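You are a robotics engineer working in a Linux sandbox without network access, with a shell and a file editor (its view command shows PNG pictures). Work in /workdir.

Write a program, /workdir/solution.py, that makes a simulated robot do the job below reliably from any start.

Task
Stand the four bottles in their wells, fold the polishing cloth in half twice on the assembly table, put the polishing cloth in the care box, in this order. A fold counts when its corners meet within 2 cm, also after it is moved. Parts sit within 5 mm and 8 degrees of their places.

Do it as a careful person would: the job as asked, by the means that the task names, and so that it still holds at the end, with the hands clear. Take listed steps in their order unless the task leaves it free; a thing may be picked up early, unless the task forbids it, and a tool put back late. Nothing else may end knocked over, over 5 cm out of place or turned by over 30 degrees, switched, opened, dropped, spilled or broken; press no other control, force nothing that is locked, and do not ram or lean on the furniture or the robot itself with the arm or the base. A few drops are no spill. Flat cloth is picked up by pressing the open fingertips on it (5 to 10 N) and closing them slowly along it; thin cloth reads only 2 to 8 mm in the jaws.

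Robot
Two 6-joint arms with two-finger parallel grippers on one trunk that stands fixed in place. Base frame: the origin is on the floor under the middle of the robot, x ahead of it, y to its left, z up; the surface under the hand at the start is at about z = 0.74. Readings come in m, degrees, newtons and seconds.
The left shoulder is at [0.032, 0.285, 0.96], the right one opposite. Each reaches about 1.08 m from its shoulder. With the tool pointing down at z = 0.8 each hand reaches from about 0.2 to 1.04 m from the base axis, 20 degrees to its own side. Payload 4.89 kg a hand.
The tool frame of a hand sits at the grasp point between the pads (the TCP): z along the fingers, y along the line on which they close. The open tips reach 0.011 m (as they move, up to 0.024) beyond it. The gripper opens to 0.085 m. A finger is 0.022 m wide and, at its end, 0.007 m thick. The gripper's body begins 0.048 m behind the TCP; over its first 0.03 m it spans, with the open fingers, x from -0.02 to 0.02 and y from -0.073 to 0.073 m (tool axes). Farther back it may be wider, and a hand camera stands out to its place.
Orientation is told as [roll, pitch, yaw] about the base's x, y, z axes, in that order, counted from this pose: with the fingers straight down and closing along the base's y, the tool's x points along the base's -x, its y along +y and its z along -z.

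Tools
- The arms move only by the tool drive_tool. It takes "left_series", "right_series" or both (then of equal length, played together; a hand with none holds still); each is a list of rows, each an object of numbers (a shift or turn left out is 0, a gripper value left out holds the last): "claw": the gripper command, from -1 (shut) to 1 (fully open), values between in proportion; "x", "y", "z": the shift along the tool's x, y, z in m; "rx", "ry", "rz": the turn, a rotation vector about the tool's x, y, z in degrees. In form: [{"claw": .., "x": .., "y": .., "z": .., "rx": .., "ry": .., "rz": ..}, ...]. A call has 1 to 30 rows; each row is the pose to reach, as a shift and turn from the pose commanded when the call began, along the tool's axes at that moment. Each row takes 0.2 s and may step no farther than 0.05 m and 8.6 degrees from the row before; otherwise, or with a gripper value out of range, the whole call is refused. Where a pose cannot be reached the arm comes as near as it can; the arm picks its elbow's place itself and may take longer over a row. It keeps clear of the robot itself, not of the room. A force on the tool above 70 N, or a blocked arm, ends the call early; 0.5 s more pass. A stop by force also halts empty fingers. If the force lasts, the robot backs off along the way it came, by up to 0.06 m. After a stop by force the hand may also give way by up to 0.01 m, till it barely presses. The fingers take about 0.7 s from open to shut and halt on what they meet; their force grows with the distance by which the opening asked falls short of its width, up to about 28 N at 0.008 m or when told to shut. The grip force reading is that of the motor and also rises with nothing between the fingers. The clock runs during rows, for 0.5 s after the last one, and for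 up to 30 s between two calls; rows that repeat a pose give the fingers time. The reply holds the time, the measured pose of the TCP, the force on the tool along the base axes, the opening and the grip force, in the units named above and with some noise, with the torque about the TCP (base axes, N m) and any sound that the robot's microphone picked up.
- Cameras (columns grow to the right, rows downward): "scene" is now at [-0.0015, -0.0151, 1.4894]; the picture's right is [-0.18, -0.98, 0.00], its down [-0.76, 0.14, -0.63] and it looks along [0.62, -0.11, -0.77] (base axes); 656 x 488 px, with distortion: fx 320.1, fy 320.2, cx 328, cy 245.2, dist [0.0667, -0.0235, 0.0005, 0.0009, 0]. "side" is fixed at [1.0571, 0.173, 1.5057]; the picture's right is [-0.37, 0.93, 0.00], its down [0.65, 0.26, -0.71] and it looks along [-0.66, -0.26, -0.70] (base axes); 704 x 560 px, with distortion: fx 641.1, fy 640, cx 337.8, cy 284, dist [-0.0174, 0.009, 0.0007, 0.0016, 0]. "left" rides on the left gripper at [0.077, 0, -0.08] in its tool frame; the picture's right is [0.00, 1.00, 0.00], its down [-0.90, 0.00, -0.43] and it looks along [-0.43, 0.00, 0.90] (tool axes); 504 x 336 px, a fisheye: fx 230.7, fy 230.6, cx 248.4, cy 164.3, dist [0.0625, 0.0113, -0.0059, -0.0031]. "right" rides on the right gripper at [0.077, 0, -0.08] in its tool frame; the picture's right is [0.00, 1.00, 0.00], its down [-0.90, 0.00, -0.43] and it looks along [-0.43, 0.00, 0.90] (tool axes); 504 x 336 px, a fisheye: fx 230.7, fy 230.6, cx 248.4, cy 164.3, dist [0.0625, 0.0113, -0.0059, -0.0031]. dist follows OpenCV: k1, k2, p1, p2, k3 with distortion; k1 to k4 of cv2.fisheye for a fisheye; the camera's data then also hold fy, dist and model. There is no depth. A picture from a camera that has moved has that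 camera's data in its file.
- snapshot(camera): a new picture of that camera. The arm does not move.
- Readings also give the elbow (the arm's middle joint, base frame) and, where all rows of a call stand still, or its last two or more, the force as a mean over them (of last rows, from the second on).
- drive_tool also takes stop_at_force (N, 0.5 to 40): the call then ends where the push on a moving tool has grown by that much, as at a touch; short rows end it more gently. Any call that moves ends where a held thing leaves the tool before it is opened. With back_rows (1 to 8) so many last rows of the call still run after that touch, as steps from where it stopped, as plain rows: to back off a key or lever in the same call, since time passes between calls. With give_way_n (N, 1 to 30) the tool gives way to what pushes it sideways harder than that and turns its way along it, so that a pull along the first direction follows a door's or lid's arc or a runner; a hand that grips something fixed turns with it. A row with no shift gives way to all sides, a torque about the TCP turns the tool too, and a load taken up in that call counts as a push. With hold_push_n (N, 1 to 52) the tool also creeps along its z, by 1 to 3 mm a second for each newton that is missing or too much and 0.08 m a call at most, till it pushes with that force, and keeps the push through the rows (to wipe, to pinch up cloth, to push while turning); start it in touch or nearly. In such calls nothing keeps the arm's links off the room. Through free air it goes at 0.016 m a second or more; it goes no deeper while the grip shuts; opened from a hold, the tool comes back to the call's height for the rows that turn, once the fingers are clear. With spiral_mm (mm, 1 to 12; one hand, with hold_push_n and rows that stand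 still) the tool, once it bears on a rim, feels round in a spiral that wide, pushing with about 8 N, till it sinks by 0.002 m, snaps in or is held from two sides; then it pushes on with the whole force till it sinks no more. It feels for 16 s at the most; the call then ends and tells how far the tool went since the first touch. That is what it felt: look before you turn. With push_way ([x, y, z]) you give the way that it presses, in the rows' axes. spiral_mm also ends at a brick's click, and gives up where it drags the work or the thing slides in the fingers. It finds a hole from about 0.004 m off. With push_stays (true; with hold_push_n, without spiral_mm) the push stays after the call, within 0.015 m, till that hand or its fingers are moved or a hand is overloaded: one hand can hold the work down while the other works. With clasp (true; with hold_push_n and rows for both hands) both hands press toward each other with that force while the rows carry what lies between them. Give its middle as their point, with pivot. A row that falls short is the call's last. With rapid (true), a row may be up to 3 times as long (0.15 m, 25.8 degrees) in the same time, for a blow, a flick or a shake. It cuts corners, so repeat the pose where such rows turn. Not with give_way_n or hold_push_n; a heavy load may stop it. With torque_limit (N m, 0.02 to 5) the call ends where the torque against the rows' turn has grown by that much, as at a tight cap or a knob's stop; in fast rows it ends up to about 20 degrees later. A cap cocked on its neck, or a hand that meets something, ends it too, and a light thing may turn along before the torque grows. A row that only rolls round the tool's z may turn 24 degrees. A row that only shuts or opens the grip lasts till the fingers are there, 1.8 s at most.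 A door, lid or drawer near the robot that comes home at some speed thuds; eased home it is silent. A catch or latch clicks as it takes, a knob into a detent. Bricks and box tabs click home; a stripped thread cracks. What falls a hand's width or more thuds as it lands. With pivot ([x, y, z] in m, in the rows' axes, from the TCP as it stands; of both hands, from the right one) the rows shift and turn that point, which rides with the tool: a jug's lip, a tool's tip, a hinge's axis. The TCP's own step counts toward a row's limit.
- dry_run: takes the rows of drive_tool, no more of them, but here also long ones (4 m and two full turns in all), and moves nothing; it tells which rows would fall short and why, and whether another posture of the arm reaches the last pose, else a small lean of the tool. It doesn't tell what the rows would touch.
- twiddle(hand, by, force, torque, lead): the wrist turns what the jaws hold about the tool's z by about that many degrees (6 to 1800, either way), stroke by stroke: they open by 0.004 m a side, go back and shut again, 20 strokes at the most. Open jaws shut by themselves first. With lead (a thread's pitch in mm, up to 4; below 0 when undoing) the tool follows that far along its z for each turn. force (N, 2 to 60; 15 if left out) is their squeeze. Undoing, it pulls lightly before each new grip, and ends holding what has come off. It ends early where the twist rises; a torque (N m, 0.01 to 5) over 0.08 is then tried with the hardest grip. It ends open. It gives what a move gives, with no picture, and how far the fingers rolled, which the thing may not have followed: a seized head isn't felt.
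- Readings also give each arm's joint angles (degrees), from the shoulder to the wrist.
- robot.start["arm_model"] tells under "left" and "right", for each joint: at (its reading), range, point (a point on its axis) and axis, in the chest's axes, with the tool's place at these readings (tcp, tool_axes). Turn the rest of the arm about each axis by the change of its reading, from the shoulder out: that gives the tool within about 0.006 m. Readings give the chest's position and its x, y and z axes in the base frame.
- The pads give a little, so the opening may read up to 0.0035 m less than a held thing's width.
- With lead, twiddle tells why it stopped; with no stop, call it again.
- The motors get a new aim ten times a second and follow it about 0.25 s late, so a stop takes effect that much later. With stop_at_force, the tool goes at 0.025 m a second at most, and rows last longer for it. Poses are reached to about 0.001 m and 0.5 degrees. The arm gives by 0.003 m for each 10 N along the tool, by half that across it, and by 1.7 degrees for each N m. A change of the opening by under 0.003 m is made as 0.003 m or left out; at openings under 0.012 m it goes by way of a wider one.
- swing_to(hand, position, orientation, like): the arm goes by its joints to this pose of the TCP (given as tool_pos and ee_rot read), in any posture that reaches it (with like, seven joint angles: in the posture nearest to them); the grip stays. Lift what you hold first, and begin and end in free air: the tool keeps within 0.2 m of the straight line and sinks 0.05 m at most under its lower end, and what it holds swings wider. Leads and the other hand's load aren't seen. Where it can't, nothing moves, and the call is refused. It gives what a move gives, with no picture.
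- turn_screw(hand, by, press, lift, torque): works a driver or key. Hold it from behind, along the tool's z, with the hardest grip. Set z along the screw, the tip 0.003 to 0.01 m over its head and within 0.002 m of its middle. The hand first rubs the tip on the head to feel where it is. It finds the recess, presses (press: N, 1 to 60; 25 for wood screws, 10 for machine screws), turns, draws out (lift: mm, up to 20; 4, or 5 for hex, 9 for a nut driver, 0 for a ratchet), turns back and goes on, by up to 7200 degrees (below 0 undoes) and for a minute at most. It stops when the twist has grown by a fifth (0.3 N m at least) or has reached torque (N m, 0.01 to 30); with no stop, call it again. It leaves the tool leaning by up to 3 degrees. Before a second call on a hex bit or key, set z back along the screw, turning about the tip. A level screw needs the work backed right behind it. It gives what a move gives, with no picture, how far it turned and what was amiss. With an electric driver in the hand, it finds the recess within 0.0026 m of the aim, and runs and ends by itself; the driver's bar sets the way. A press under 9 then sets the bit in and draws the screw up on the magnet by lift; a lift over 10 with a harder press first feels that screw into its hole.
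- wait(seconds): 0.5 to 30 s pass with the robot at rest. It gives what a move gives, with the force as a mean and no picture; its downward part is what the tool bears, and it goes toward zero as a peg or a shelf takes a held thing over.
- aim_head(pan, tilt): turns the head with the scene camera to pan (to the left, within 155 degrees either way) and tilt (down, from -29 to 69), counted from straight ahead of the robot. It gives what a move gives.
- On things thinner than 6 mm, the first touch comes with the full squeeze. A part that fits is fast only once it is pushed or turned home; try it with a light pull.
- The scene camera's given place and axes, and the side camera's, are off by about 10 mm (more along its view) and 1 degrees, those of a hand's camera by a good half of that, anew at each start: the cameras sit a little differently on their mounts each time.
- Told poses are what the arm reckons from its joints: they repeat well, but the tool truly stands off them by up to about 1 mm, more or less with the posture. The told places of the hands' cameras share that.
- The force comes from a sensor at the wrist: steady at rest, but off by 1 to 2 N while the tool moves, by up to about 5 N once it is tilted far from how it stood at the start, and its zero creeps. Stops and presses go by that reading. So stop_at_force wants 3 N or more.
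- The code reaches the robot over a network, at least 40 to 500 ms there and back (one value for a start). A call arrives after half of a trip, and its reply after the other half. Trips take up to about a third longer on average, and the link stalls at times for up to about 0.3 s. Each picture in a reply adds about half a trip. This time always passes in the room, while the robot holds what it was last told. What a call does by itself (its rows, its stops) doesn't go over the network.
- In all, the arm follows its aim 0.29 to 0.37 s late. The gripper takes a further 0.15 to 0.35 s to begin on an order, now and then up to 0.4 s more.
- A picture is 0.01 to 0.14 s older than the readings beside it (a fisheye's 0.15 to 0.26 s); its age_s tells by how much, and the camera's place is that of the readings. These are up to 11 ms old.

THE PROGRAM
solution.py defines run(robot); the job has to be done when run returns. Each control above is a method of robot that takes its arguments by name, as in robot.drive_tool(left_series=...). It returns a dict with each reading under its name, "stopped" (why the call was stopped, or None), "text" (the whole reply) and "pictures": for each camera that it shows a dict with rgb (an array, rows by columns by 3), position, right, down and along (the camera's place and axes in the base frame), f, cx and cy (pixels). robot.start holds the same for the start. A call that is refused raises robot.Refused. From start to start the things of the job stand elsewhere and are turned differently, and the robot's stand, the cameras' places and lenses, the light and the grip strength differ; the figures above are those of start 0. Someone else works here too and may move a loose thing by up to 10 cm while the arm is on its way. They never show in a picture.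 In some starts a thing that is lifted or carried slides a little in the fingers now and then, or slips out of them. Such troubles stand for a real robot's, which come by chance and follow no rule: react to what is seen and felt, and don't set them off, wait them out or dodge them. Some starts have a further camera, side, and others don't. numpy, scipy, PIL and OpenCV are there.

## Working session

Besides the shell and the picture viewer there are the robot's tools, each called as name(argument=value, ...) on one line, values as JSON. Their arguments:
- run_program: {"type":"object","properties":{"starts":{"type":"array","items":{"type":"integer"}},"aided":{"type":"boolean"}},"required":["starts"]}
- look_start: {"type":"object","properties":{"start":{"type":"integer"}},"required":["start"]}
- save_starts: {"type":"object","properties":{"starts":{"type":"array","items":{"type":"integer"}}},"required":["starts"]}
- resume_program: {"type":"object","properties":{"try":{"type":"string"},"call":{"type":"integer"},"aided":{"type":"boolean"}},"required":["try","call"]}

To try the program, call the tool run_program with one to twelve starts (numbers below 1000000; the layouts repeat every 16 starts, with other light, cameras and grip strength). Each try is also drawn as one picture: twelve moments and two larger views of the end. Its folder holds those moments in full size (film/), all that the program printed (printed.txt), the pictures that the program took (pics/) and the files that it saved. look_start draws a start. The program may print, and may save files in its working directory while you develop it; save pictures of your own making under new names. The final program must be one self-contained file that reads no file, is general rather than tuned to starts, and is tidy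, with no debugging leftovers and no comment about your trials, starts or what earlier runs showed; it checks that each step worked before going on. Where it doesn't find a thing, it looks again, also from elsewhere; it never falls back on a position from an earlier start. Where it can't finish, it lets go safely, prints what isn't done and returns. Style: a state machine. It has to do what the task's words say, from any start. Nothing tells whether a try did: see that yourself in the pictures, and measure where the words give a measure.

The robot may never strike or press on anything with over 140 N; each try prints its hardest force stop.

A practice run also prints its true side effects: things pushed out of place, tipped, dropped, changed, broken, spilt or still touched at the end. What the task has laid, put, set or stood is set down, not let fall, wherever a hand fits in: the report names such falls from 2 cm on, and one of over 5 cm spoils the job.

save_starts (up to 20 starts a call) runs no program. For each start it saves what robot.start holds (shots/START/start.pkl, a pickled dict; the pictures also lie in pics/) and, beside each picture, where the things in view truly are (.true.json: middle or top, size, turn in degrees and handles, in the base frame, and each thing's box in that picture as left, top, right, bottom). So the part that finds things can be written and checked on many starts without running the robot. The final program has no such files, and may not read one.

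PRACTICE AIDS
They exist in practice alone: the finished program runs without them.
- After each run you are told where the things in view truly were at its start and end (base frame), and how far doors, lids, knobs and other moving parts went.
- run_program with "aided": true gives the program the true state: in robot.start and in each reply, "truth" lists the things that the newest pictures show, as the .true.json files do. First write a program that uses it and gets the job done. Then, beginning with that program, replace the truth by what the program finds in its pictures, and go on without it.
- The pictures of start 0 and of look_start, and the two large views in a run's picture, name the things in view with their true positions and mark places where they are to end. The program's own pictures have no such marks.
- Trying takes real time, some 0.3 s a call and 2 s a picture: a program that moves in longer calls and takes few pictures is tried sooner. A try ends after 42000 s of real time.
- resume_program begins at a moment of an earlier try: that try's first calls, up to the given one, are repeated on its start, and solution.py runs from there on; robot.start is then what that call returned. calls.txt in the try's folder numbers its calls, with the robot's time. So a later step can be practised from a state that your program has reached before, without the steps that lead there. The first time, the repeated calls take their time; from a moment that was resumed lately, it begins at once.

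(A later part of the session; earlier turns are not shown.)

```bash
cd /workdir && python3 -c "
import json,pickle,glob
for i in range(16):
    T={}
    for f in sorted(glob.glob(f'shots/{i}/pics/*.true.json')):
        for t in json.load(open(f))['things']:
            T[t['name']+('_top' if 'top' in t else '')]=t
    d=pickle.load(open(f'shots/{i}/start.pkl','rb'))
    print('==',i,d['left_tool_pos'],d['right_tool_pos'],d['head pan, tilt'],list(d['pictures']))
    for k in sorted(T):
        t=T[k]
        if 'care box_top' in k or 'board' in k: continue
        if 'cloth' in k: print('  ',k,t['centre'],t.get('top_z'),t.get('lies_open'),t.get('own_corners'))
        elif 'size' not in t: print('  ',t)
        else: print('  ',k,t.get('centre',t.get('top')),t['yaw'], t.get('tilt',''), {a:b for a,b in t.items() if a not in ('name','centre','size','yaw','tilt','box','foot_top_z','top')})
    for c,p in d['pictures'].items():
        if c in('scene','right'): print('     ',c,p['rgb'].shape,p['f'],p['position'],p['age_s'])
"
```

```text
== 0 [0.6328, 0.1657, 1.0692] [0.5829, -0.3084, 1.0107] [-10.2, 50.7] ['scene', 'right', 'left', 'side']
   assembly table_top [0.76, -0.14, 0.74] -90.0  {}
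   care box [0.57, -0.335, 0.774] -90.0 0 {}
   cleaner bottle [0.687, -0.127, 0.814] -17.0 0 {}
   filler bottle [0.471, -0.179, 0.793] 16.0 0 {}
   polish bottle [0.613, -0.171, 0.799] -77.0 0 {}
   polishing cloth [0.538, 0.115, 0.765] 0.823 0.2 [[0.608, 0.18, 0.744], [0.549, 0.093, 0.742], [0.456, 0.205, 0.744], [0.628, 0.05, 0.751]]
   sealer bottle [0.554, -0.173, 0.806] 78.0 0 {}
      scene (488, 656, 3) 320.1 [-0.0015 -0.0151  1.4894] 0.024
      right (336, 504, 3) 230.7 [ 0.5056 -0.3087  1.0907] 0.17
== 1 [0.5602, 0.0254, 1.017] [0.5599, -0.4572, 1.0663] [-9.5, 51.3] ['scene', 'right', 'left', 'side']
   assembly table_top [0.81, -0.29, 0.74] -90.0  {}
   care box [0.62, -0.485, 0.774] -90.0 0 {}
   cleaner bottle [0.713, -0.323, 0.814] 178.0 0 {}
   filler bottle [0.737, -0.208, 0.754] 178.0 90 {}
   polish bottle [0.617, -0.257, 0.799] -32.0 0 {}
   polishing cloth [0.565, -0.058, 0.765] 0.823 0.21 [[0.62, 0.021, 0.744], [0.581, -0.077, 0.742], [0.466, 0.012, 0.744], [0.667, -0.101, 0.751]]
   sealer bottle [0.524, -0.165, 0.761] 179.0 90 {}
      scene (488, 656, 3) 249.0 [-0.002  -0.014   1.4886] 0.026
      right (336, 504, 3) 230.7 [ 0.4833 -0.457   1.1459] 0.223
== 2 [0.6073, 0.2597, 1.0021] [0.6897, -0.3364, 1.0406] [-5.9, 48.0] ['scene', 'right', 'left', 'side']
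   assembly table_top [0.86, -0.09, 0.74] -90.0  {}
   care box [0.67, -0.285, 0.774] -90.0 0 {}
   cleaner bottle [0.801, -0.075, 0.814] 165.0 0 {}
   filler bottle [0.521, -0.061, 0.793] 83.0 0 {}
   polish bottle [0.609, -0.058, 0.799] -115.0 0 {}
   polishing cloth [0.725, 0.173, 0.765] 0.823 0.21 [[0.806, 0.222, 0.744], [0.731, 0.148, 0.742], [0.662, 0.277, 0.744], [0.8, 0.091, 0.751]]
   {'name': 'purple t-shirt', 'centre': [0.837, -0.658, 0.784], 'corners': [[0.938, -0.574, 0.742], [0.762, -0.595, 0.801], [0.766, -0.748, 0.743], [0.985, -0.723, 0.747]], 'top_z': 0.884, 'own_corners': [[0.845, -0.752, 0.743], [0.819, -0.648, 0.742], [0.966, -0.739, 0.752], [0.778, -0.727, 0.741]], 'lies_open': 0.12, 'neck': [0.869, -0.548, 0.745], 'box': [-29, 142, 80, 261]}
   sealer bottle [0.532, -0.128, 0.806] 107.0 0 {}
      scene (488, 656, 3) 250.0 [ 0.0024 -0.0091  1.4936] 0.052
      right (336, 504, 3) 230.7 [ 0.6123 -0.3369  1.1207] 0.193
== 3 [0.4716, 0.0477, 1.1] [0.562, -0.3531, 1.0548] [2.4, 46.9] ['scene', 'right', 'left', 'side']
   assembly table_top [0.86, -0.19, 0.74] -90.0  {}
   care box [0.67, -0.385, 0.774] -90.0 0 {}
   cleaner bottle [0.93, -0.192, 0.765] -91.0 90 {}
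   filler bottle [0.545, -0.106, 0.754] -176.0 90 {}
   polish bottle [0.69, -0.176, 0.799] 175.0 0 {}
   polishing cloth [0.75, 0.028, 0.765] 0.823 0.21 [[0.809, 0.103, 0.744], [0.765, 0.008, 0.742], [0.655, 0.104, 0.744], [0.849, -0.022, 0.751]]
   sealer bottle [0.524, -0.226, 0.806] -12.0 0 {}
      scene (488, 656, 3) 259.6 [0.004  0.0037 1.4953] 0.129
      right (336, 504, 3) 230.7 [ 0.4855 -0.353   1.1346] 0.189
== 4 [0.6255, 0.216, 1.0001] [0.6415, -0.2414, 1.0495] [-6.1, 49.6] ['scene', 'right', 'left', 'side']
   assembly table_top [0.76, -0.09, 0.74] -90.0  {}
   care box [0.57, -0.285, 0.774] -90.0 0 {}
   cleaner bottle [0.823, -0.061, 0.765] -88.0 90 {}
   filler bottle [0.504, -0.008, 0.754] 0.0 90 {}
   polish bottle [0.451, 0.014, 0.757] -3.0 90 {}
   polishing cloth [0.617, 0.173, 0.765] 0.823 0.21 [[0.682, 0.243, 0.744], [0.631, 0.151, 0.742], [0.529, 0.255, 0.744], [0.712, 0.115, 0.751]]
   sealer bottle [0.609, 0.035, 0.761] 179.0 90 {}
      scene (488, 656, 3) 258.2 [ 0.0016 -0.0094  1.4901] 0.041
      right (336, 504, 3) 230.7 [ 0.5646 -0.2417  1.1292] 0.192
== 5 [0.4731, -0.033, 1.1058] [0.4342, -0.5229, 1.0092] [-12.6, 57.8] ['scene', 'right', 'left', 'side']
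   assembly table_top [0.66, -0.29, 0.74] -90.0  {}
   care box [0.47, -0.485, 0.774] -90.0 0 {}
   cleaner bottle [0.578, -0.313, 0.814] 144.0 0 {}
   filler bottle [0.444, -0.324, 0.793] 63.0 0 {}
   polish bottle [0.372, -0.281, 0.799] -151.0 0 {}
   polishing cloth [0.466, -0.031, 0.765] 0.823 0.2 [[0.543, 0.027, 0.744], [0.476, -0.054, 0.742], [0.394, 0.066, 0.744], [0.55, -0.104, 0.751]]
   {'name': 'purple t-shirt', 'centre': [0.637, -0.858, 0.784], 'corners': [[0.738, -0.774, 0.742], [0.562, -0.795, 0.801], [0.566, -0.948, 0.743], [0.785, -0.923, 0.747]], 'top_z': 0.884, 'own_corners': [[0.645, -0.952, 0.743], [0.619, -0.848, 0.742], [0.766, -0.939, 0.752], [0.578, -0.927, 0.741]], 'lies_open': 0.12, 'neck': [0.669, -0.748, 0.745]}
   sealer bottle [0.434, -0.258, 0.806] 2.0 0 {}
      scene (488, 656, 3) 254.6 [-0.0106 -0.0168  1.4794] 0.11
      right (336, 504, 3) 230.7 [ 0.3581 -0.5225  1.0868] 0.214
== 6 [0.558, 0.054, 1.0295] [0.4291, -0.4174, 1.0642] [-5.0, 52.7] ['scene', 'right', 'left', 'side']
   assembly table_top [0.76, -0.24, 0.74] -90.0  {}
   care box [0.57, -0.435, 0.774] -90.0 0 {}
   cleaner bottle [0.663, -0.269, 0.814] 14.0 0 {}
   filler bottle [0.533, -0.206, 0.793] 47.0 0 {}
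   polish bottle [0.582, -0.275, 0.799] -95.0 0 {}
   polishing cloth [0.564, -0.041, 0.765] 0.823 0.21 [[0.606, 0.045, 0.744], [0.583, -0.058, 0.742], [0.455, 0.013, 0.743], [0.671, -0.068, 0.751]]
   sealer bottle [0.38, -0.12, 0.761] 11.0 90 {}
      scene (488, 656, 3) 320.6 [-0.0027 -0.0073  1.4866] 0.04
      right (336, 504, 3) 230.7 [ 0.3521 -0.4181  1.1442] 0.178
== 7 [0.56, 0.0214, 1.0216] [0.4883, -0.4218, 1.0764] [-17.1, 55.1] ['scene', 'right', 'left', 'side']
   assembly table_top [0.71, -0.24, 0.74] -90.0  {}
   care box [0.52, -0.435, 0.774] -90.0 0 {}
   cleaner bottle [0.661, -0.225, 0.814] -149.0 0 {}
   filler bottle [0.432, -0.234, 0.793] 35.0 0 {}
   polish bottle [0.589, -0.226, 0.799] -54.0 0 {}
   polishing cloth [0.572, -0.025, 0.764] 0.822 0.22 [[0.618, 0.059, 0.744], [0.591, -0.042, 0.742], [0.462, 0.035, 0.743], [0.678, -0.058, 0.752]]
   sealer bottle [0.451, -0.116, 0.761] -1.0 90 {}
      scene (488, 656, 3) 272.3 [-0.0089 -0.0237  1.4832] 0.033
      right (336, 504, 3) 230.7 [ 0.4111 -0.4218  1.1563] 0.155
== 8 [0.4736, 0.0205, 1.1054] [0.5552, -0.4535, 1.0053] [-6.7, 52.9] ['scene', 'right', 'left', 'side']
   assembly table_top [0.76, -0.24, 0.74] -90.0  {}
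   care box [0.57, -0.435, 0.774] -90.0 0 {}
   cleaner bottle [0.693, -0.215, 0.814] -55.0 0 {}
   filler bottle [0.438, -0.213, 0.793] -34.0 0 {}
   polish bottle [0.613, -0.273, 0.799] -37.0 0 {}
   polishing cloth [0.567, -0.041, 0.765] 0.823 0.21 [[0.618, 0.04, 0.744], [0.584, -0.06, 0.742], [0.465, 0.023, 0.744], [0.671, -0.08, 0.751]]
   sealer bottle [0.524, -0.221, 0.806] -132.0 0 {}
      scene (488, 656, 3) 292.4 [-0.0032 -0.0097  1.4863] 0.028
      right (336, 504, 3) 230.7 [ 0.4785 -0.4537  1.0853] 0.252
== 9 [0.6058, 0.0901, 1.0669] [0.551, -0.4823, 1.0875] [-14.4, 56.0] ['scene', 'right', 'left', 'side']
   assembly table_top [0.71, -0.19, 0.74] -90.0  {}
   care box [0.52, -0.385, 0.774] -90.0 0 {}
   cleaner bottle [0.642, -0.2, 0.814] -90.0 0 {}
   filler bottle [0.383, -0.109, 0.754] 0.0 90 {}
   polish bottle [0.57, -0.208, 0.799] -80.0 0 {}
   polishing cloth [0.514, 0.013, 0.765] 0.823 0.21 [[0.541, 0.105, 0.744], [0.536, 0.0, 0.742], [0.398, 0.048, 0.744], [0.625, 0.004, 0.751]]
   {'name': 'purple t-shirt', 'centre': [0.687, -0.758, 0.784], 'corners': [[0.788, -0.674, 0.742], [0.612, -0.695, 0.801], [0.616, -0.848, 0.743], [0.835, -0.823, 0.747]], 'top_z': 0.884, 'own_corners': [[0.695, -0.852, 0.743], [0.669, -0.748, 0.742], [0.816, -0.839, 0.752], [0.628, -0.827, 0.741]], 'lies_open': 0.12, 'neck': [0.719, -0.648, 0.745], 'box': [-30, 298, -14, 380]}
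   sealer bottle [0.487, -0.223, 0.806] -108.0 0 {}
      scene (488, 656, 3) 300.6 [-0.009  -0.0198  1.4818] 0.089
      right (336, 504, 3) 230.7 [ 0.4738 -0.4823  1.1675] 0.188
== 10 [0.4741, 0.0015, 1.1053] [0.4869, -0.4597, 1.033] [-5.0, 51.6] ['scene', 'right', 'left', 'side']
   assembly table_top [0.76, -0.24, 0.74] -90.0  {}
   care box [0.57, -0.435, 0.774] -90.0 0 {}
   cleaner bottle [0.829, -0.2, 0.765] -88.0 90 {}
   filler bottle [0.434, -0.159, 0.754] 180.0 90 {}
   polish bottle [0.561, -0.127, 0.757] -1.0 90 {}
   polishing cloth [0.625, -0.009, 0.765] 0.823 0.21 [[0.7, 0.051, 0.744], [0.635, -0.032, 0.742], [0.55, 0.086, 0.744], [0.711, -0.079, 0.751]]
   sealer bottle [0.49, -0.268, 0.806] -116.0 0 {}
      scene (488, 656, 3) 258.6 [-1.4000e-03 -7.3000e-03  1.4881e+00] 0.141
      right (336, 504, 3) 230.7 [ 0.4097 -0.4601  1.1131] 0.179
== 11 [0.6334, 0.1529, 1.0453] [0.5348, -0.3223, 1.0904] [-6.1, 53.8] ['scene', 'right', 'left', 'side']
   assembly table_top [0.71, -0.09, 0.74] -90.0  {}
   care box [0.52, -0.285, 0.774] -90.0 0 {}
   cleaner bottle [0.567, 0.052, 0.765] 178.0 90 {}
   filler bottle [0.563, -0.137, 0.793] 61.0 0 {}
   polish bottle [0.401, 0.009, 0.757] 0.0 90 {}
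   polishing cloth [0.539, 0.174, 0.765] 0.823 0.21 [[0.616, 0.23, 0.744], [0.548, 0.15, 0.742], [0.468, 0.272, 0.744], [0.622, 0.099, 0.751]]
   sealer bottle [0.676, -0.107, 0.806] 94.0 0 {}
      scene (488, 656, 3) 247.2 [-0.0042 -0.0087  1.4849] 0.05
      right (336, 504, 3) 230.7 [ 0.4578 -0.3218  1.1708] 0.185
== 12 [0.5588, -0.0485, 1.0661] [0.4848, -0.4671, 1.0141] [-18.7, 57.4] ['scene', 'right', 'left', 'side']
   assembly table_top [0.71, -0.24, 0.74] -90.0  {}
   care box [0.52, -0.435, 0.774] -90.0 0 {}
   cleaner bottle [0.4, -0.264, 0.814] 177.0 0 {}
   filler bottle [0.378, -0.157, 0.754] 15.0 90 {}
   polish bottle [0.585, -0.231, 0.799] 86.0 0 {}
   polishing cloth [0.534, -0.053, 0.764] 0.821 0.22 [[0.563, 0.038, 0.745], [0.555, -0.068, 0.742], [0.414, -0.011, 0.743], [0.644, -0.068, 0.751]]
   sealer bottle [0.409, -0.124, 0.761] -167.0 90 {}
      scene (488, 656, 3) 257.4 [-0.0125 -0.0249  1.4799] 0.027
      right (336, 504, 3) 230.7 [ 0.4075 -0.4673  1.094 ] 0.238
== 13 [0.5554, -0.0779, 1.0689] [0.4305, -0.5145, 1.1041] [-11.0, 57.4] ['scene', 'right', 'left', 'side']
   assembly table_top [0.66, -0.29, 0.74] -90.0  {}
   care box [0.47, -0.485, 0.774] -90.0 0 {}
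   cleaner bottle [0.661, -0.161, 0.765] -3.0 90 {}
   filler bottle [0.313, -0.322, 0.793] -9.0 0 {}
   polish bottle [0.492, -0.302, 0.799] 136.0 0 {}
   polishing cloth [0.465, -0.036, 0.765] 0.823 0.2 [[0.541, 0.023, 0.744], [0.475, -0.059, 0.742], [0.391, 0.06, 0.744], [0.55, -0.108, 0.751]]
   sealer bottle [0.4, -0.296, 0.806] 2.0 0 {}
      scene (488, 656, 3) 266.9 [-0.0097 -0.0148  1.4799] 0.109
      right (336, 504, 3) 230.7 [ 0.3531 -0.5142  1.1841] 0.201
== 14 [0.5389, 0.1529, 1.062] [0.5828, -0.3598, 0.9954] [-7.8, 56.3] ['scene', 'right', 'left', 'side']
   assembly table_top [0.71, -0.09, 0.74] -90.0  {}
   care box [0.52, -0.285, 0.774] -90.0 0 {}
   cleaner bottle [0.623, -0.083, 0.814] 169.0 0 {}
   filler bottle [0.487, -0.004, 0.754] -179.0 90 {}
   polish bottle [0.554, 0.018, 0.757] -179.0 90 {}
   polishing cloth [0.577, 0.168, 0.765] 0.823 0.21 [[0.631, 0.247, 0.744], [0.593, 0.149, 0.742], [0.478, 0.238, 0.744], [0.679, 0.125, 0.751]]
   {'name': 'purple t-shirt', 'centre': [0.687, -0.658, 0.784], 'corners': [[0.788, -0.574, 0.742], [0.612, -0.595, 0.801], [0.616, -0.748, 0.743], [0.835, -0.723, 0.747]], 'top_z': 0.884, 'own_corners': [[0.695, -0.752, 0.743], [0.669, -0.648, 0.742], [0.816, -0.739, 0.752], [0.628, -0.727, 0.741]], 'lies_open': 0.12, 'neck': [0.719, -0.548, 0.745]}
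   sealer bottle [0.426, -0.113, 0.806] 90.0 0 {}
      scene (488, 656, 3) 284.8 [-0.0077 -0.0108  1.4814] 0.04
      right (336, 504, 3) 230.7 [ 0.5059 -0.3599  1.0753] 0.224
== 15 [0.5943, 0.1022, 1.0799] [0.5177, -0.3193, 1.08] [-13.4, 53.7] ['scene', 'right', 'left', 'side']
   assembly table_top [0.76, -0.19, 0.74] -90.0  {}
   care box [0.57, -0.385, 0.774] -90.0 0 {}
   cleaner bottle [0.702, -0.196, 0.814] 83.0 0 {}
   filler bottle [0.464, -0.177, 0.793] -70.0 0 {}
   polish bottle [0.519, -0.084, 0.757] 180.0 90 {}
   polishing cloth [0.622, 0.039, 0.765] 0.823 0.21 [[0.706, 0.086, 0.744], [0.629, 0.014, 0.742], [0.563, 0.144, 0.744], [0.696, -0.045, 0.751]]
   sealer bottle [0.593, -0.069, 0.761] -179.0 90 {}
      scene (488, 656, 3) 324.2 [-0.0058 -0.0191  1.4852] 0.05
      right (336, 504, 3) 230.7 [ 0.4404 -0.319   1.1599] 0.241
```

```bash
mkdir -p /workdir/dev && cd /workdir && cat > dev/base.py <<'EOF'
import math, time, pickle
import numpy as np, cv2
from scipy.spatial.transform import Rotation as Rot
R0 = np.diag([-1.0, 1.0, -1.0])
def rpy(r=0,p=0,y=0): return Rot.from_euler('xyz',[r,p,y],degrees=True).as_matrix() @ R0
def to_rpy(R): return Rot.from_matrix(R @ R0).as_euler('xyz',degrees=True)
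class Bot:
    def __init__(s, robot):
        s.r=robot; s.last=robot.start; s.n=0
    def pose(s,h):
        return np.array(s.last[h+'_tool_pos']), rpy(*s.last[h+'_ee_rot'])
    def rep(s,tag=''):
        L=s.last
        print(tag,'t',L['time_s'],L['stopped'],*[(L[h+'_tool_pos'],L[h+'_ee_rot'],L[h+'_force'],L[h+'_gripper_width'],L[h+'_grasp_force']) for h in('left','right')],sep=' ')
    def move(s, left=None, right=None, step=0.04, astep=8.0, hold=0, **kw):
        """each: list of (pos,R,claw) waypoints"""
        ways={h:w for h,w in (('left',left),('right',right)) if w is not None}
        ways={h:(w if isinstance(w,list) else [w]) for h,w in ways.items()}
        n=len(next(iter(ways.values())))
        cur={h:s.pose(h) for h in ways}; path={h:[] for h in ways}
        base=dict(cur)
        for i in range(n):
            seg={}; k=1
            for h in ways:
                w=tuple(ways[h][i])+(None,None); p=cur[h][0] if w[0] is None else np.array(w[0],float); R=cur[h][1] if w[1] is None else w[1]
                rv=Rot.from_matrix(cur[h][1].T@R).as_rotvec()
                k=max(k,math.ceil(np.linalg.norm(p-cur[h][0])/step),math.ceil(np.degrees(np.linalg.norm(rv))/astep))
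                seg[h]=(p,R,rv,w[2])
            for h in ways:
                p,R,rv,c=seg[h]
                for j in range(1,k+1):
                    path[h].append((cur[h][0]+(p-cur[h][0])*j/k, cur[h][1]@Rot.from_rotvec(rv*j/k).as_matrix(), c))
                cur[h]=(p,R)
        for h in ways: path[h]+= [path[h][-1]]*hold
        N=len(next(iter(path.values())))
        for a in range(0,N,30):
            args={}
            for h in ways:
                p0,Rb=base[h]; rows=[]
                for p,R,c in path[h][a:a+30]:
                    d=Rb.T@(p-p0); rv=Rot.from_matrix(Rb.T@R).as_rotvec(degrees=True)
                    row=dict(zip(('x','y','z','rx','ry','rz'),map(float,[*d,*rv])))
                    if c is not None: row['claw']=float(c)
                    rows.append(row)
                base[h]=(p,R); args[h+'_series']=rows
            s.last=s.r.drive_tool(**args,**kw)
            if s.last['stopped']: break
        return s.last
    def snap(s,cam,name=None):
        r=s.r.snapshot(camera=cam); p=r['pictures'][cam]
        if name: pickle.dump((p,r.get('truth'),{k:v for k,v in s.last.items() if k not in('pictures','arm_model')}),open(name+'.pkl','wb')); cv2.imwrite(name+'.png',p['rgb'][...,::-1])
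        return p,r.get('truth')
def claw(w): return max(-1,min(1,w/0.085*2-1))
EOF
cat > dev/exp1.py <<'EOF'
import os,sys
def run(robot):
    print(os.getcwd(), os.listdir('.'))
    b=Bot(robot)
    print([m for m in dir(robot) if not m.startswith('_')])
    T={t['name']:t for t in robot.start['truth']}
    t0=time.time()
    r=b.move(left=([0.58,0.115,0.90],rpy(0,20,0)),right=([0.70,-0.335,0.88],rpy(0,20,0)))
    print(time.time()-t0, r.keys(), r['text'], list(r['pictures']))
    t0=time.time()
    b.snap('left','a_left'); print(time.time()-t0)
    b.snap('right','a_right')
    b.move(left=([0.52,0.115,0.86],rpy(0,0,0)),right=([0.66,-0.335,0.84],rpy(0,0,0)))
    b.rep()
    b.snap('left','b_left'); b.snap('right','b_right'); b.snap('scene','b_scene'); 
    r=robot.snapshot(camera='side'); print(r.keys(), r['text'])
    r=robot.dry_run(right_series=[{'z':-0.2},{'z':-0.2,'x':-0.8}]); print(r)
EOF
cat dev/base.py dev/exp1.py > solution.py
```

```text
(no output)
```

run_program(starts=[0], aided=true)

```text
start 0: the program ran to its end; ended at 5 s after 9 calls; force stops 0; side effects: none; picture: runs/002_start0/film.png
truly, at the start (base frame, m): sealer bottle middle [0.554, -0.173, 0.806], turned 78.0 degrees; cleaner bottle middle [0.687, -0.127, 0.814], turned -17.0 degrees; polish bottle middle [0.613, -0.171, 0.799], turned -77.0 degrees; filler bottle middle [0.471, -0.179, 0.793], turned 16.0 degrees; polishing cloth middle [0.538, 0.115, 0.765], its own corners [[0.608, 0.18, 0.744], [0.549, 0.093, 0.742], [0.456, 0.205, 0.744], [0.628, 0.05, 0.751]], 20% lying open; assembly table top [0.76, -0.14, 0.74], turned -90.0 degrees; care box top [0.534, -0.335, 0.756], turned -90.0 degrees; care box middle [0.57, -0.335, 0.774], turned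 -90.0 degrees; care kit board middle [0.57, -0.28, 0.746], turned -90.0 degrees
truly, at the end (base frame, m): sealer bottle middle [0.554, -0.173, 0.806], turned 78.0 degrees; cleaner bottle middle [0.687, -0.127, 0.814], turned -17.0 degrees; polish bottle middle [0.613, -0.171, 0.799], turned -77.0 degrees; filler bottle middle [0.471, -0.179, 0.793], turned 16.0 degrees; polishing cloth middle [0.538, 0.115, 0.765], its own corners [[0.608, 0.18, 0.744], [0.549, 0.093, 0.742], [0.456, 0.205, 0.744], [0.628, 0.05, 0.751]], 20% lying open; assembly table top [0.76, -0.14, 0.74], turned -90.0 degrees; care box top [0.534, -0.335, 0.756], turned -90.0 degrees; care box middle [0.57, -0.335, 0.774], turned -90.0 degrees; care kit board middle [0.57, -0.28, 0.746], turned -90.0 degrees; purple t-shirt middle [0.737, -0.708, 0.784], its own corners (two of the hem, then the upper outer ends) [[0.745, -0.802, 0.743], [0.719, -0.698, 0.742], [0.866, -0.789, 0.752], [0.678, -0.777, 0.741]], the middle of its top edge [0.769, -0.598, 0.745], 12% lying open; blue tile middle [0.475, 0.15, 0.444], turned -93.0 degrees; blue tile middle [0.475, 0.23, 0.444], turned -177.0 degrees; yellow tile middle [0.475, -0.31, 0.444], turned -178.0 degrees; blue tile middle [0.475, -0.23, 0.444], turned -92.0 degrees
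ast pose from here)', 'right hand would fall short': 'row 2 (row 2: joint 3 at its end (1 is at the shoulder); short by 0.541 m and 0.0 degrees; no clear posture reaches the last pose from here)', 'truth': [{'name': 'sealer bottle', 'centre': [0.554, -0.173, 0.806], 'size': [0.042, 0.042, 0.109], 'yaw': 78.0, 'tilt': 0, 'foot_top_z': [0.752, 0.861]}, {'name': 'cleaner bottle', 'centre': [0.687, -0.127, 0.814], 'size': [0.051, 0.051, 0.124], 'yaw': -17.0, 'tilt': 0, 'foot_top_z': [0.752, 0.876]}, {'name': 'polish bottle', 'centre': [0.613, -0.171, 0.799], 'size': [0.035, 0.035, 0.094], 'yaw': -77.0, 'tilt': 0, 'foot_top_z': [0.752, 0.846]}, {'name': 'filler bottle', 'centre': [0.471, -0.179, 0.793], 'size': [0.029, 0.029, 0.082], 'yaw': 16.0, 'tilt': 0, 'foot_top_z': [0.752, 0.834]}, {'name': 'polishing cloth', 'centre': [0.538, 0.115, 0.765], 'corners': [[0.456, 0.205, 0.744], [0.431, 0.088, 0.743], [0.628, 0.05, 0.751], [0.628, 0.154, 0.743]], 'top_z': 0.823, 'own_corners': [[0.608, 0.18, 0.744], [0.549, 0.093, 0.742], [0.456, 0.205, 0.744], [0.628, 0.05, 0.751]], 'lies_open': 0.2}, {'name': 'assembly table', 'top': [0.76, -0.14, 0.74], 'size': [1.34, 0.78], 'yaw': -90.0}, {'name': 'care box', 'top': [0.534, -0.335, 0.756], 'size': [0.224, 0.232], 'yaw': -90.0}, {'name': 'care box', 'centre': [0.57, -0.335, 0.774], 'size': [0.23, 0.31, 0.045], 'yaw': -90.0, 'tilt': 0, 'foot_top_z': [0.752, 0.797]}, {'name': 'care kit board', 'centre': [0.57, -0.28, 0.746], 'size': [0.36, 0.32, 0.012], 'yaw': -90.0, 'tilt': 0, 'foot_top_z': [0.74, 0.752]}, {'name': 'purple t-shirt', 'centre': [0.737, -0.708, 0.784], 'corners': [[0.838, -0.624, 0.742], [0.662, -0.645, 0.801], [0.666, -0.798, 0.743], [0.885, -0.773, 0.747]], 'top_z': 0.884, 'own_corners': [[0.745, -0.802, 0.743], [0.719, -0.698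, 0.742], [0.866, -0.789, 0.752], [0.678, -0.777, 0.741]], 'lies_open': 0.12, 'neck': [0.769, -0.598, 0.745]}, {'name': 'blue tile', 'centre': [0.475, 0.15, 0.444], 'size': [0.048, 0.048, 0.01], 'yaw': -93.0, 'tilt': 0, 'foot_top_z': [0.439, 0.449]}, {'name': 'blue tile', 'centre': [0.475, 0.23, 0.444], 'size': [0.048, 0.048, 0.01], 'yaw': -177.0, 'tilt': 0, 'foot_top_z': [0.439, 0.449]}, {'name': 'yellow tile', 'centre': [0.475, -0.31, 0.444], 'size': [0.048, 0.048, 0.01], 'yaw': -178.0, 'tilt': 0, 'foot_top_z': [0.439, 0.449]}, {'name': 'blue tile', 'centre': [0.475, -0.23, 0.444], 'size': [0.048, 0.048, 0.01], 'yaw': -92.0, 'tilt': 0, 'foot_top_z': [0.439, 0.449]}], 'pictures': {}}
```

```bash
cd /workdir && ls -R runs/002_start0 | head -60; cut -c1-900 runs/002_start0/printed.txt | head -60; cut -c1-300 runs/002_start0/calls.txt
```

```text
runs/002_start0:
a_left.pkl
a_left.png
a_right.pkl
a_right.png
b_left.pkl
b_left.png
b_right.pkl
b_right.png
b_scene.pkl
b_scene.png
calls.txt
film
film.png
pics
printed.txt
solution.py

runs/002_start0/film:
00_0s.png
01_0s.png
02_0s.png
03_5s.png
04_5s.png
05_5s.png
06_5s.png
07_5s.png
08_5s.png
09_5s.png
10_5s.png
11_5s.png

runs/002_start0/pics:
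000_left.json
000_left.png
000_right.json
000_right.png
000_scene.json
000_scene.png
000_side.json
000_side.png
002_left.json
002_left.png
003_right.json
003_right.png
005_left.json
005_left.png
006_right.json
006_right.png
007_scene.json
007_scene.png
008_side.json
008_side.png
/workdir/runs/002_start0 ['.link', 'solution.py', 'printed.txt', 'pics']
['Refused', 'start']
4.004764080047607 dict_keys(['stopped', 'text', 'time_s', 'left_tool_pos', 'left_ee_rot', 'left_force', 'left_moment', 'left_gripper_width', 'left_grasp_force', 'left_joint angles', 'left_elbow', 'right_tool_pos', 'right_ee_rot', 'right_force', 'right_moment', 'right_gripper_width', 'right_grasp_force', 'right_joint angles', 'right_elbow', "left joints allow a turn about the tool's z of", "right joints allow a turn about the tool's z of", 'chest position', 'chest axes', 'head pan, tilt', 'truth', 'pictures']) time_s: 1.8
left_tool_pos: [0.5798, 0.1149, 0.9003]
left_ee_rot: [-0.1, 20.1, -0.2]
left_force: [-0.1, 0.4, -0.6]
left_moment: [-0.05, 0.0, 0.03]
left_gripper_width: 0.0851
left_grasp_force: 0.1
left_joint angles: [15.4, 30.1, 0.0, 85.1, 95.8, 84.7, 14.3]
left_elbow: [0.264, 0.357, 1.328]
right_tool_pos: [0.6997, -0.3351, 0.8799]
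right_ee_rot: [-0.2, 20.1, -0.1]
right_force: [0.1, 0.0, 0.9]
right_moment: [0.0, -0.03, -0.01]
right_gripper_width: 0.0851
right_grasp_force: 0.1
right_joint angles: [-3.9, 37.9, 0.0, 75.3, 93.1, 91.5, -3.6]
right_elbow: [0.3211, -0.431, 1.2951]
left joints allow a turn about the tool's z of: [190.0, -160.0]
right joints allow a turn about the tool's z of: [170.0, -170.0]
chest position: [-0.0, 0.0001, 0.9598]
chest axes: [[1.0, 0.0, 0.0], [0.0, 1.0, 0.0], [0.0, 0.0, 1.0]]
head pan, tilt: [-10.2, 50.7] []
1.916729211807251
 t 4.0 None ([0.5204, 0.115, 0.8598], [0.0, -0.1, -0.1], [-0.1, 0.5, 0.1], 0.0851, 0.1) ([0.6598, -0.335, 0.8399], [0.1, -0.1, 0.0], [0.1, -0.3, -0.1], 0.0851, 0.1)
dict_keys(['stopped', 'text', 'taken', 'truth', 'pictures']) taken
{'stopped': None, 'text': 'right hand would fall short: row 2 (row 2: joint 3 at its end (1 is at the shoulder); short by 0.541 m and 0.0 degrees; no clear posture reaches the last pose from here)', 'right hand would fall short': 'row 2 (row 2: joint 3 at its end (1 is at the shoulder); short by 0.541 m and 0.0 degrees; no clear posture reaches the last pose from here)', 'truth': [{'name': 'sealer bottle', 'centre': [0.554, -0.173, 0.806], 'size': [0.042, 0.042, 0.109], 'yaw': 78.0, 'tilt': 0, 'foot_top_z': [0.752, 0.861]}, {'name': 'cleaner bottle', 'centre': [0.687, -0.127, 0.814], 'size': [0.051, 0.051, 0.124], 'yaw': -17.0, 'tilt': 0, 'foot_top_z': [0.752, 0.876]}, {'name': 'polish bottle', 'centre': [0.613, -0.171, 0.799], 'size': [0.035, 0.035, 0.094], 'yaw': -77.0, 'tilt': 0, 'foot_top_z': [0.752, 0.846]}, {'name': 'filler bottle', 'centre': [0.471, -0.179, 0.793], 'size': [0.029,
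1 1.8 s drive_tool
2 2.0 s snapshot
3 2.4 s snapshot
4 4.0 s drive_tool
5 4.2 s snapshot
6 4.4 s snapshot
7 4.7 s snapshot
8 4.9 s snapshot
9 5.2 s dry_run
```

```bash
cd /workdir && cat > dev/mont.py <<'EOF'
import sys, cv2, numpy as np, os
def mont(files,out,cols=2,w=800):
    ims=[]
    for f in files:
        im=cv2.imread(f) if isinstance(f,str) else f
        im=cv2.resize(im,(w,int(im.shape[0]*w/im.shape[1])),interpolation=cv2.INTER_CUBIC if w>im.shape[1] else cv2.INTER_AREA)
        if isinstance(f,str): cv2.putText(im,os.path.basename(f)[:-4],(5,16),0,0.55,(0,0,255),2)
        ims.append(im)
    H=max(i.shape[0] for i in ims)
    ims=[cv2.copyMakeBorder(i,0,H-i.shape[0],0,0,cv2.BORDER_CONSTANT) for i in ims]
    while len(ims)%cols: ims.append(np.zeros_like(ims[0]))
    cv2.imwrite(out,np.vstack([np.hstack(ims[i:i+cols]) for i in range(0,len(ims),cols)]))
if __name__=='__main__':
    mont(sys.argv[3:],'/workdir/view/m.png',int(sys.argv[1]),int(sys.argv[2]))
EOF
python3 dev/mont.py 2 900 runs/002_start0/[ab]_{left,right}.png
```

```text
(no output)
```

View /workdir/view/m.png

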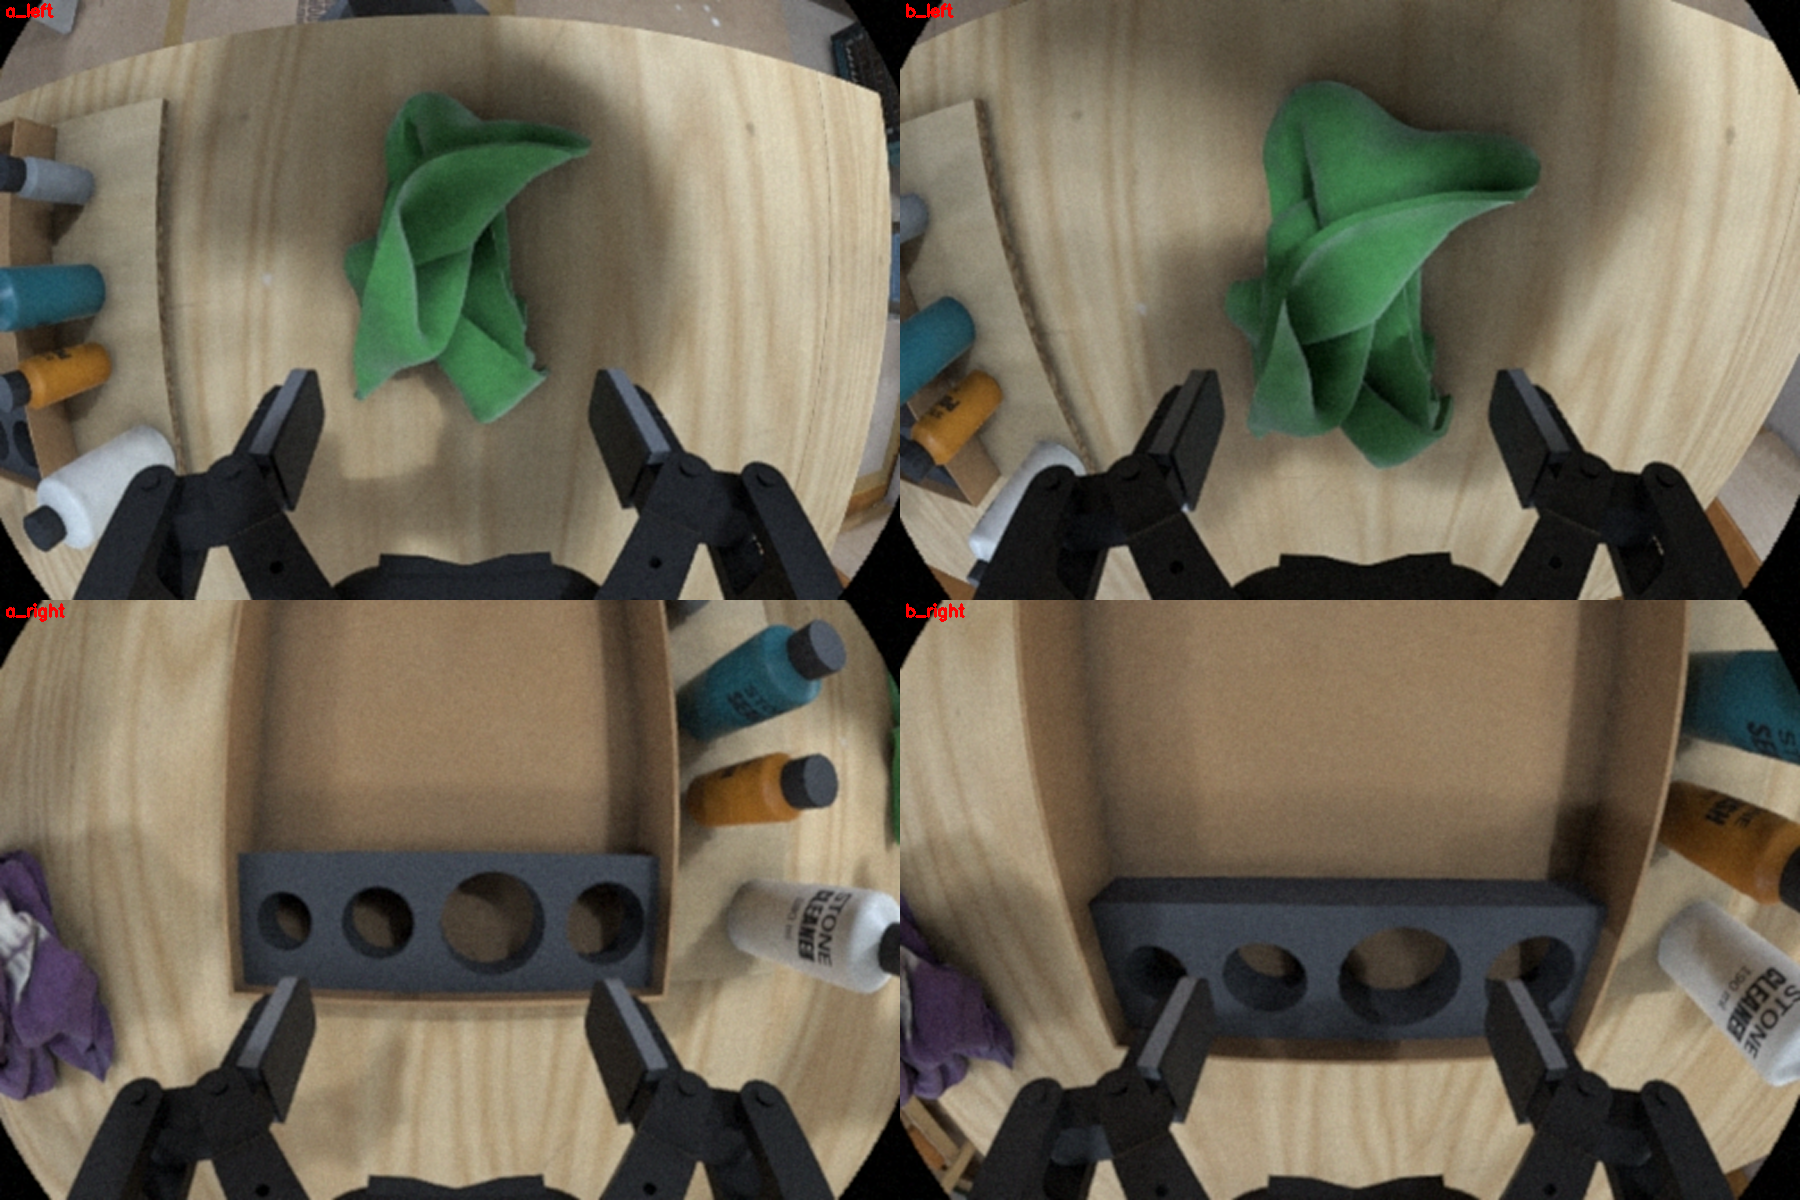

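View /workdir/runs/002_start0/film.png

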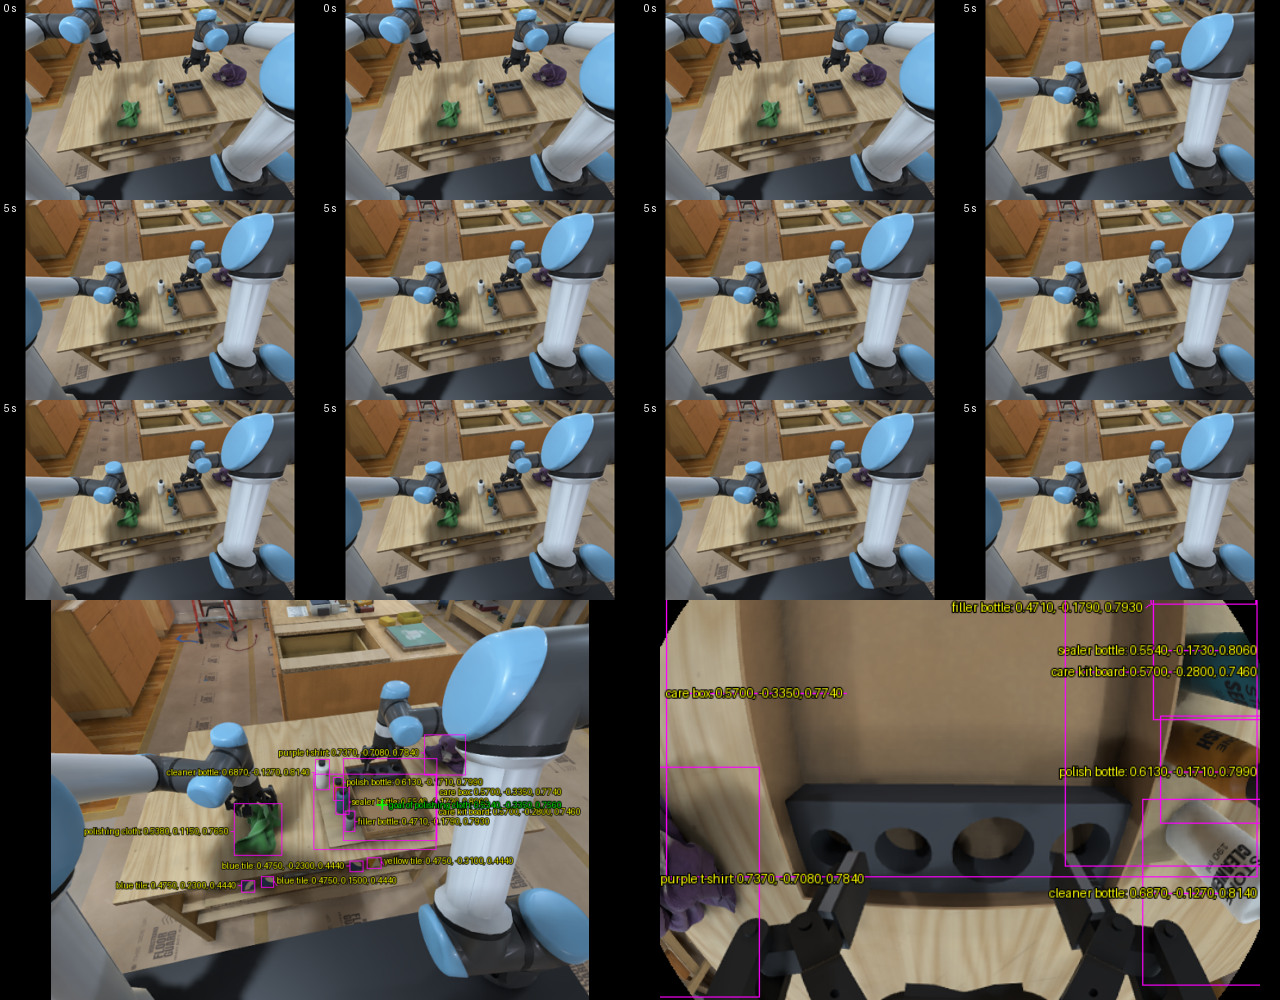

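```bash
cd /workdir && cat >> dev/base.py <<'EOF'
def cloth(b,tag=''):
    for t in b.last.get('truth',[]):
        if t['name']=='polishing cloth':
            print(tag,'CLOTH',t['centre'],t['own_corners'],'open',t['lies_open'],'top',t['top_z']); return t
def pinch(b,h,xy,R,w=0.05,z0=0.80,force=7):
    b.move(**{h:([xy[0],xy[1],z0+0.05],R,claw(w))},hold=1)
    b.move(**{h:([xy[0],xy[1],0.775],R)})
    b.move(**{h:([xy[0],xy[1],0.745],R)},step=0.01,stop_at_force=4); b.rep('touch')
    rows=[{'claw':float(c)} for c in np.linspace(claw(w),-1,8)]+[{'claw':-1}]*2
    b.last=b.r.drive_tool(**{h+'_series':[{}]*3+rows},hold_push_n=force); b.rep('pinched')
EOF
cat > dev/exp2.py <<'EOF'
def run(robot):
    b=Bot(robot); t0=time.time()
    c=np.array(cloth(b)['own_corners'])
    p=c[3][:2]+0.02*(c[0]*0+np.array([-0.9,0.4,0]))[:2]
    pinch(b,'left',p,rpy(0,0,-25),z0=0.85)
    b.snap('left','a_left'); cloth(b)
    b.move(left=[([0.58,0.11,0.95],rpy(0,0,0)),([0.56,0.15,1.25],rpy(0,0,0))],right=[([0.56,-0.3,1.05],rpy(0,0,0)),([0.56,-0.25,1.05],rpy(0,-60,90))],hold=5); b.rep(); 
    b.last=robot.aim_head(pan=15,tilt=40)
    b.snap('left','b_left');b.snap('right','b_right');b.snap('scene','b_scene');b.snap('side','b_side')
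    b.last=robot.wait(seconds=0.5); cloth(b)
    print(time.time()-t0)
EOF
cat dev/base.py dev/exp2.py > solution.py
```

```text
(no output)
```

run_program(starts=[0,2], aided=true)

```text
start 0: the program ran to its end; ended at 18 s after 12 calls; force stops 0; side effects: none; picture: runs/003_start0/film.png
truly, at the start (base frame, m): sealer bottle middle [0.554, -0.173, 0.806], turned 78.0 degrees; cleaner bottle middle [0.687, -0.127, 0.814], turned -17.0 degrees; polish bottle middle [0.613, -0.171, 0.799], turned -77.0 degrees; filler bottle middle [0.471, -0.179, 0.793], turned 16.0 degrees; polishing cloth middle [0.538, 0.115, 0.765], its own corners [[0.608, 0.18, 0.744], [0.549, 0.093, 0.742], [0.456, 0.205, 0.744], [0.628, 0.05, 0.751]], 20% lying open; assembly table top [0.76, -0.14, 0.74], turned -90.0 degrees; care box top [0.534, -0.335, 0.756], turned -90.0 degrees; care box middle [0.57, -0.335, 0.774], turned -90.0 degrees; care kit board middle [0.57, -0.28, 0.746], turned -90.0 degrees
truly, at the end (base frame, m): sealer bottle middle [0.554, -0.173, 0.806], turned 78.0 degrees; cleaner bottle middle [0.687, -0.127, 0.814], turned -17.0 degrees; polish bottle middle [0.613, -0.171, 0.799], turned -77.0 degrees; filler bottle middle [0.471, -0.179, 0.793], turned 16.0 degrees; polishing cloth middle [0.538, 0.115, 0.765], its own corners [[0.608, 0.18, 0.744], [0.549, 0.093, 0.742], [0.456, 0.205, 0.744], [0.629, 0.05, 0.751]], 20% lying open; assembly table top [0.76, -0.14, 0.74], turned -90.0 degrees; care box top [0.534, -0.335, 0.756], turned -90.0 degrees; care box middle [0.57, -0.335, 0.774], turned -90.0 degrees; care kit board middle [0.57, -0.28, 0.746], turned -90.0 degrees
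 CLOTH [0.538, 0.115, 0.765] [[0.608, 0.18, 0.744], [0.549, 0.093, 0.742], [0.456, 0.205, 0.744], [0.628, 0.05, 0.751]] open 0.2 top 0.823
touch t 5.6 stopped in row 4 (left hand): the force on the tool changed by as much as was asked; the commanded pose now lies on the row's line, as far along as the tool got ([0.6102, 0.0577, 0.7604], [-0.2, -0.3, -25.1], [0.6, 0.1, 0.9], 0.0503, 0.1) ([0.583, -0.3084, 1.0107], [0.0, 0.0, 0.0], [0.0, -0.1, -0.1], 0.0851, 0.0)
pinched t 8.6 stopped in row 7 (left hand): the held thing left the tool; the commanded pose is now the measured one ([0.6106, 0.0576, 0.7632], [0.0, -0.1, -25.0], [0.9, 0.7, 0.6], 0.0289, 0.1) ([0.5829, -0.3084, 1.0108], [0.0, 0.0, 0.0], [-0.1, 0.0, 0.1], 0.0851, 0.1)
 CLOTH [0.538, 0.115, 0.766] [[0.608, 0.18, 0.744], [0.549, 0.093, 0.742], [0.456, 0.205, 0.744], [0.627, 0.049, 0.751]] open 0.2 top 0.824
 t 14.4 None ([0.5595, 0.15, 1.2505], [0.1, -0.2, 0.0], [0.0, 0.4, -0.2], 0.0289, 0.1) ([0.5604, -0.2506, 1.0499], [-0.3, -60.1, 90.2], [0.7, -0.3, 0.3], 0.0851, 0.1)
 CLOTH [0.538, 0.115, 0.765] [[0.608, 0.18, 0.744], [0.549, 0.093, 0.742], [0.456, 0.205, 0.744], [0.629, 0.05, 0.751]] open 0.2 top 0.822
70.3570671081543

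start 2: the program ran to its end; ended at 25 s after 12 calls; force stops 0; side effects: care cloth is still touched; picture: runs/003_start2/film.png
truly, at the start (base frame, m): sealer bottle middle [0.532, -0.128, 0.806], turned 107.0 degrees; cleaner bottle middle [0.801, -0.075, 0.814], turned 165.0 degrees; polish bottle middle [0.609, -0.058, 0.799], turned -115.0 degrees; filler bottle middle [0.521, -0.061, 0.793], turned 83.0 degrees; polishing cloth middle [0.725, 0.173, 0.765], its own corners [[0.806, 0.222, 0.744], [0.731, 0.148, 0.742], [0.662, 0.277, 0.744], [0.8, 0.091, 0.751]], 21% lying open; assembly table top [0.86, -0.09, 0.74], turned -90.0 degrees; care box top [0.634, -0.285, 0.756], turned -90.0 degrees; care box middle [0.67, -0.285, 0.774], turned -90.0 degrees; care kit board middle [0.67, -0.23, 0.746], turned -90.0 degrees; purple t-shirt middle [0.837, -0.658, 0.784], its own corners (two of the hem, then the upper outer ends) [[0.845, -0.752, 0.743], [0.819, -0.648, 0.742], [0.966, -0.739, 0.752], [0.778, -0.727, 0.741]], the middle of its top edge [0.869, -0.548, 0.745], 12% lying open
truly, at the end (base frame, m): sealer bottle middle [0.532, -0.128, 0.806], turned 107.0 degrees; cleaner bottle middle [0.801, -0.075, 0.814], turned 165.0 degrees; polish bottle middle [0.609, -0.058, 0.799], turned -115.0 degrees; filler bottle middle [0.521, -0.061, 0.793], turned 83.0 degrees; polishing cloth middle [0.541, 0.164, 1.06], its own corners [[0.486, 0.131, 0.962], [0.56, 0.234, 0.863], [0.572, 0.083, 1.025], [0.576, 0.15, 1.231]], 16% lying open; assembly table top [0.86, -0.09, 0.74], turned -90.0 degrees; care box top [0.634, -0.285, 0.756], turned -90.0 degrees; care kit board middle [0.67, -0.23, 0.746], turned -90.0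 degrees; care box middle [0.67, -0.285, 0.774], turned -90.0 degrees
 CLOTH [0.725, 0.173, 0.765] [[0.806, 0.222, 0.744], [0.731, 0.148, 0.742], [0.662, 0.277, 0.744], [0.8, 0.091, 0.751]] open 0.21 top 0.823
touch t 5.5 stopped in row 3 (left hand): the force on the tool changed by as much as was asked; the commanded pose now lies on the row's line, as far along as the tool got ([0.7825, 0.0986, 0.761], [-0.1, -0.3, -24.7], [0.1, -0.6, 1.8], 0.0505, 0.3) ([0.6897, -0.3364, 1.0406], [0.0, 0.1, 0.0], [0.0, 0.2, -0.1], 0.0853, 0.0)
pinched t 15.9 None ([0.7826, 0.0987, 0.7643], [-0.1, -0.2, -24.7], [-1.7, 0.1, 7.4], 0.0027, 40.8) ([0.6895, -0.3364, 1.0408], [0.0, 0.0, 0.0], [0.1, 0.0, 0.1], 0.0853, 0.0)
 CLOTH [0.724, 0.172, 0.765] [[0.807, 0.223, 0.744], [0.732, 0.148, 0.742], [0.664, 0.276, 0.743], [0.798, 0.091, 0.749]] open 0.2 top 0.822
 t 22.0 None ([0.5594, 0.151, 1.2465], [0.0, -0.1, -0.2], [-0.3, -0.4, -1.0], 0.0027, 41.5) ([0.5601, -0.2505, 1.0498], [0.0, -60.2, 89.8], [-0.7, 1.5, -0.3], 0.0853, 0.0)
 CLOTH [0.54, 0.164, 1.06] [[0.486, 0.131, 0.962], [0.559, 0.234, 0.863], [0.571, 0.082, 1.025], [0.576, 0.15, 1.231]] open 0.16 top 1.27
231.80872559547424
```

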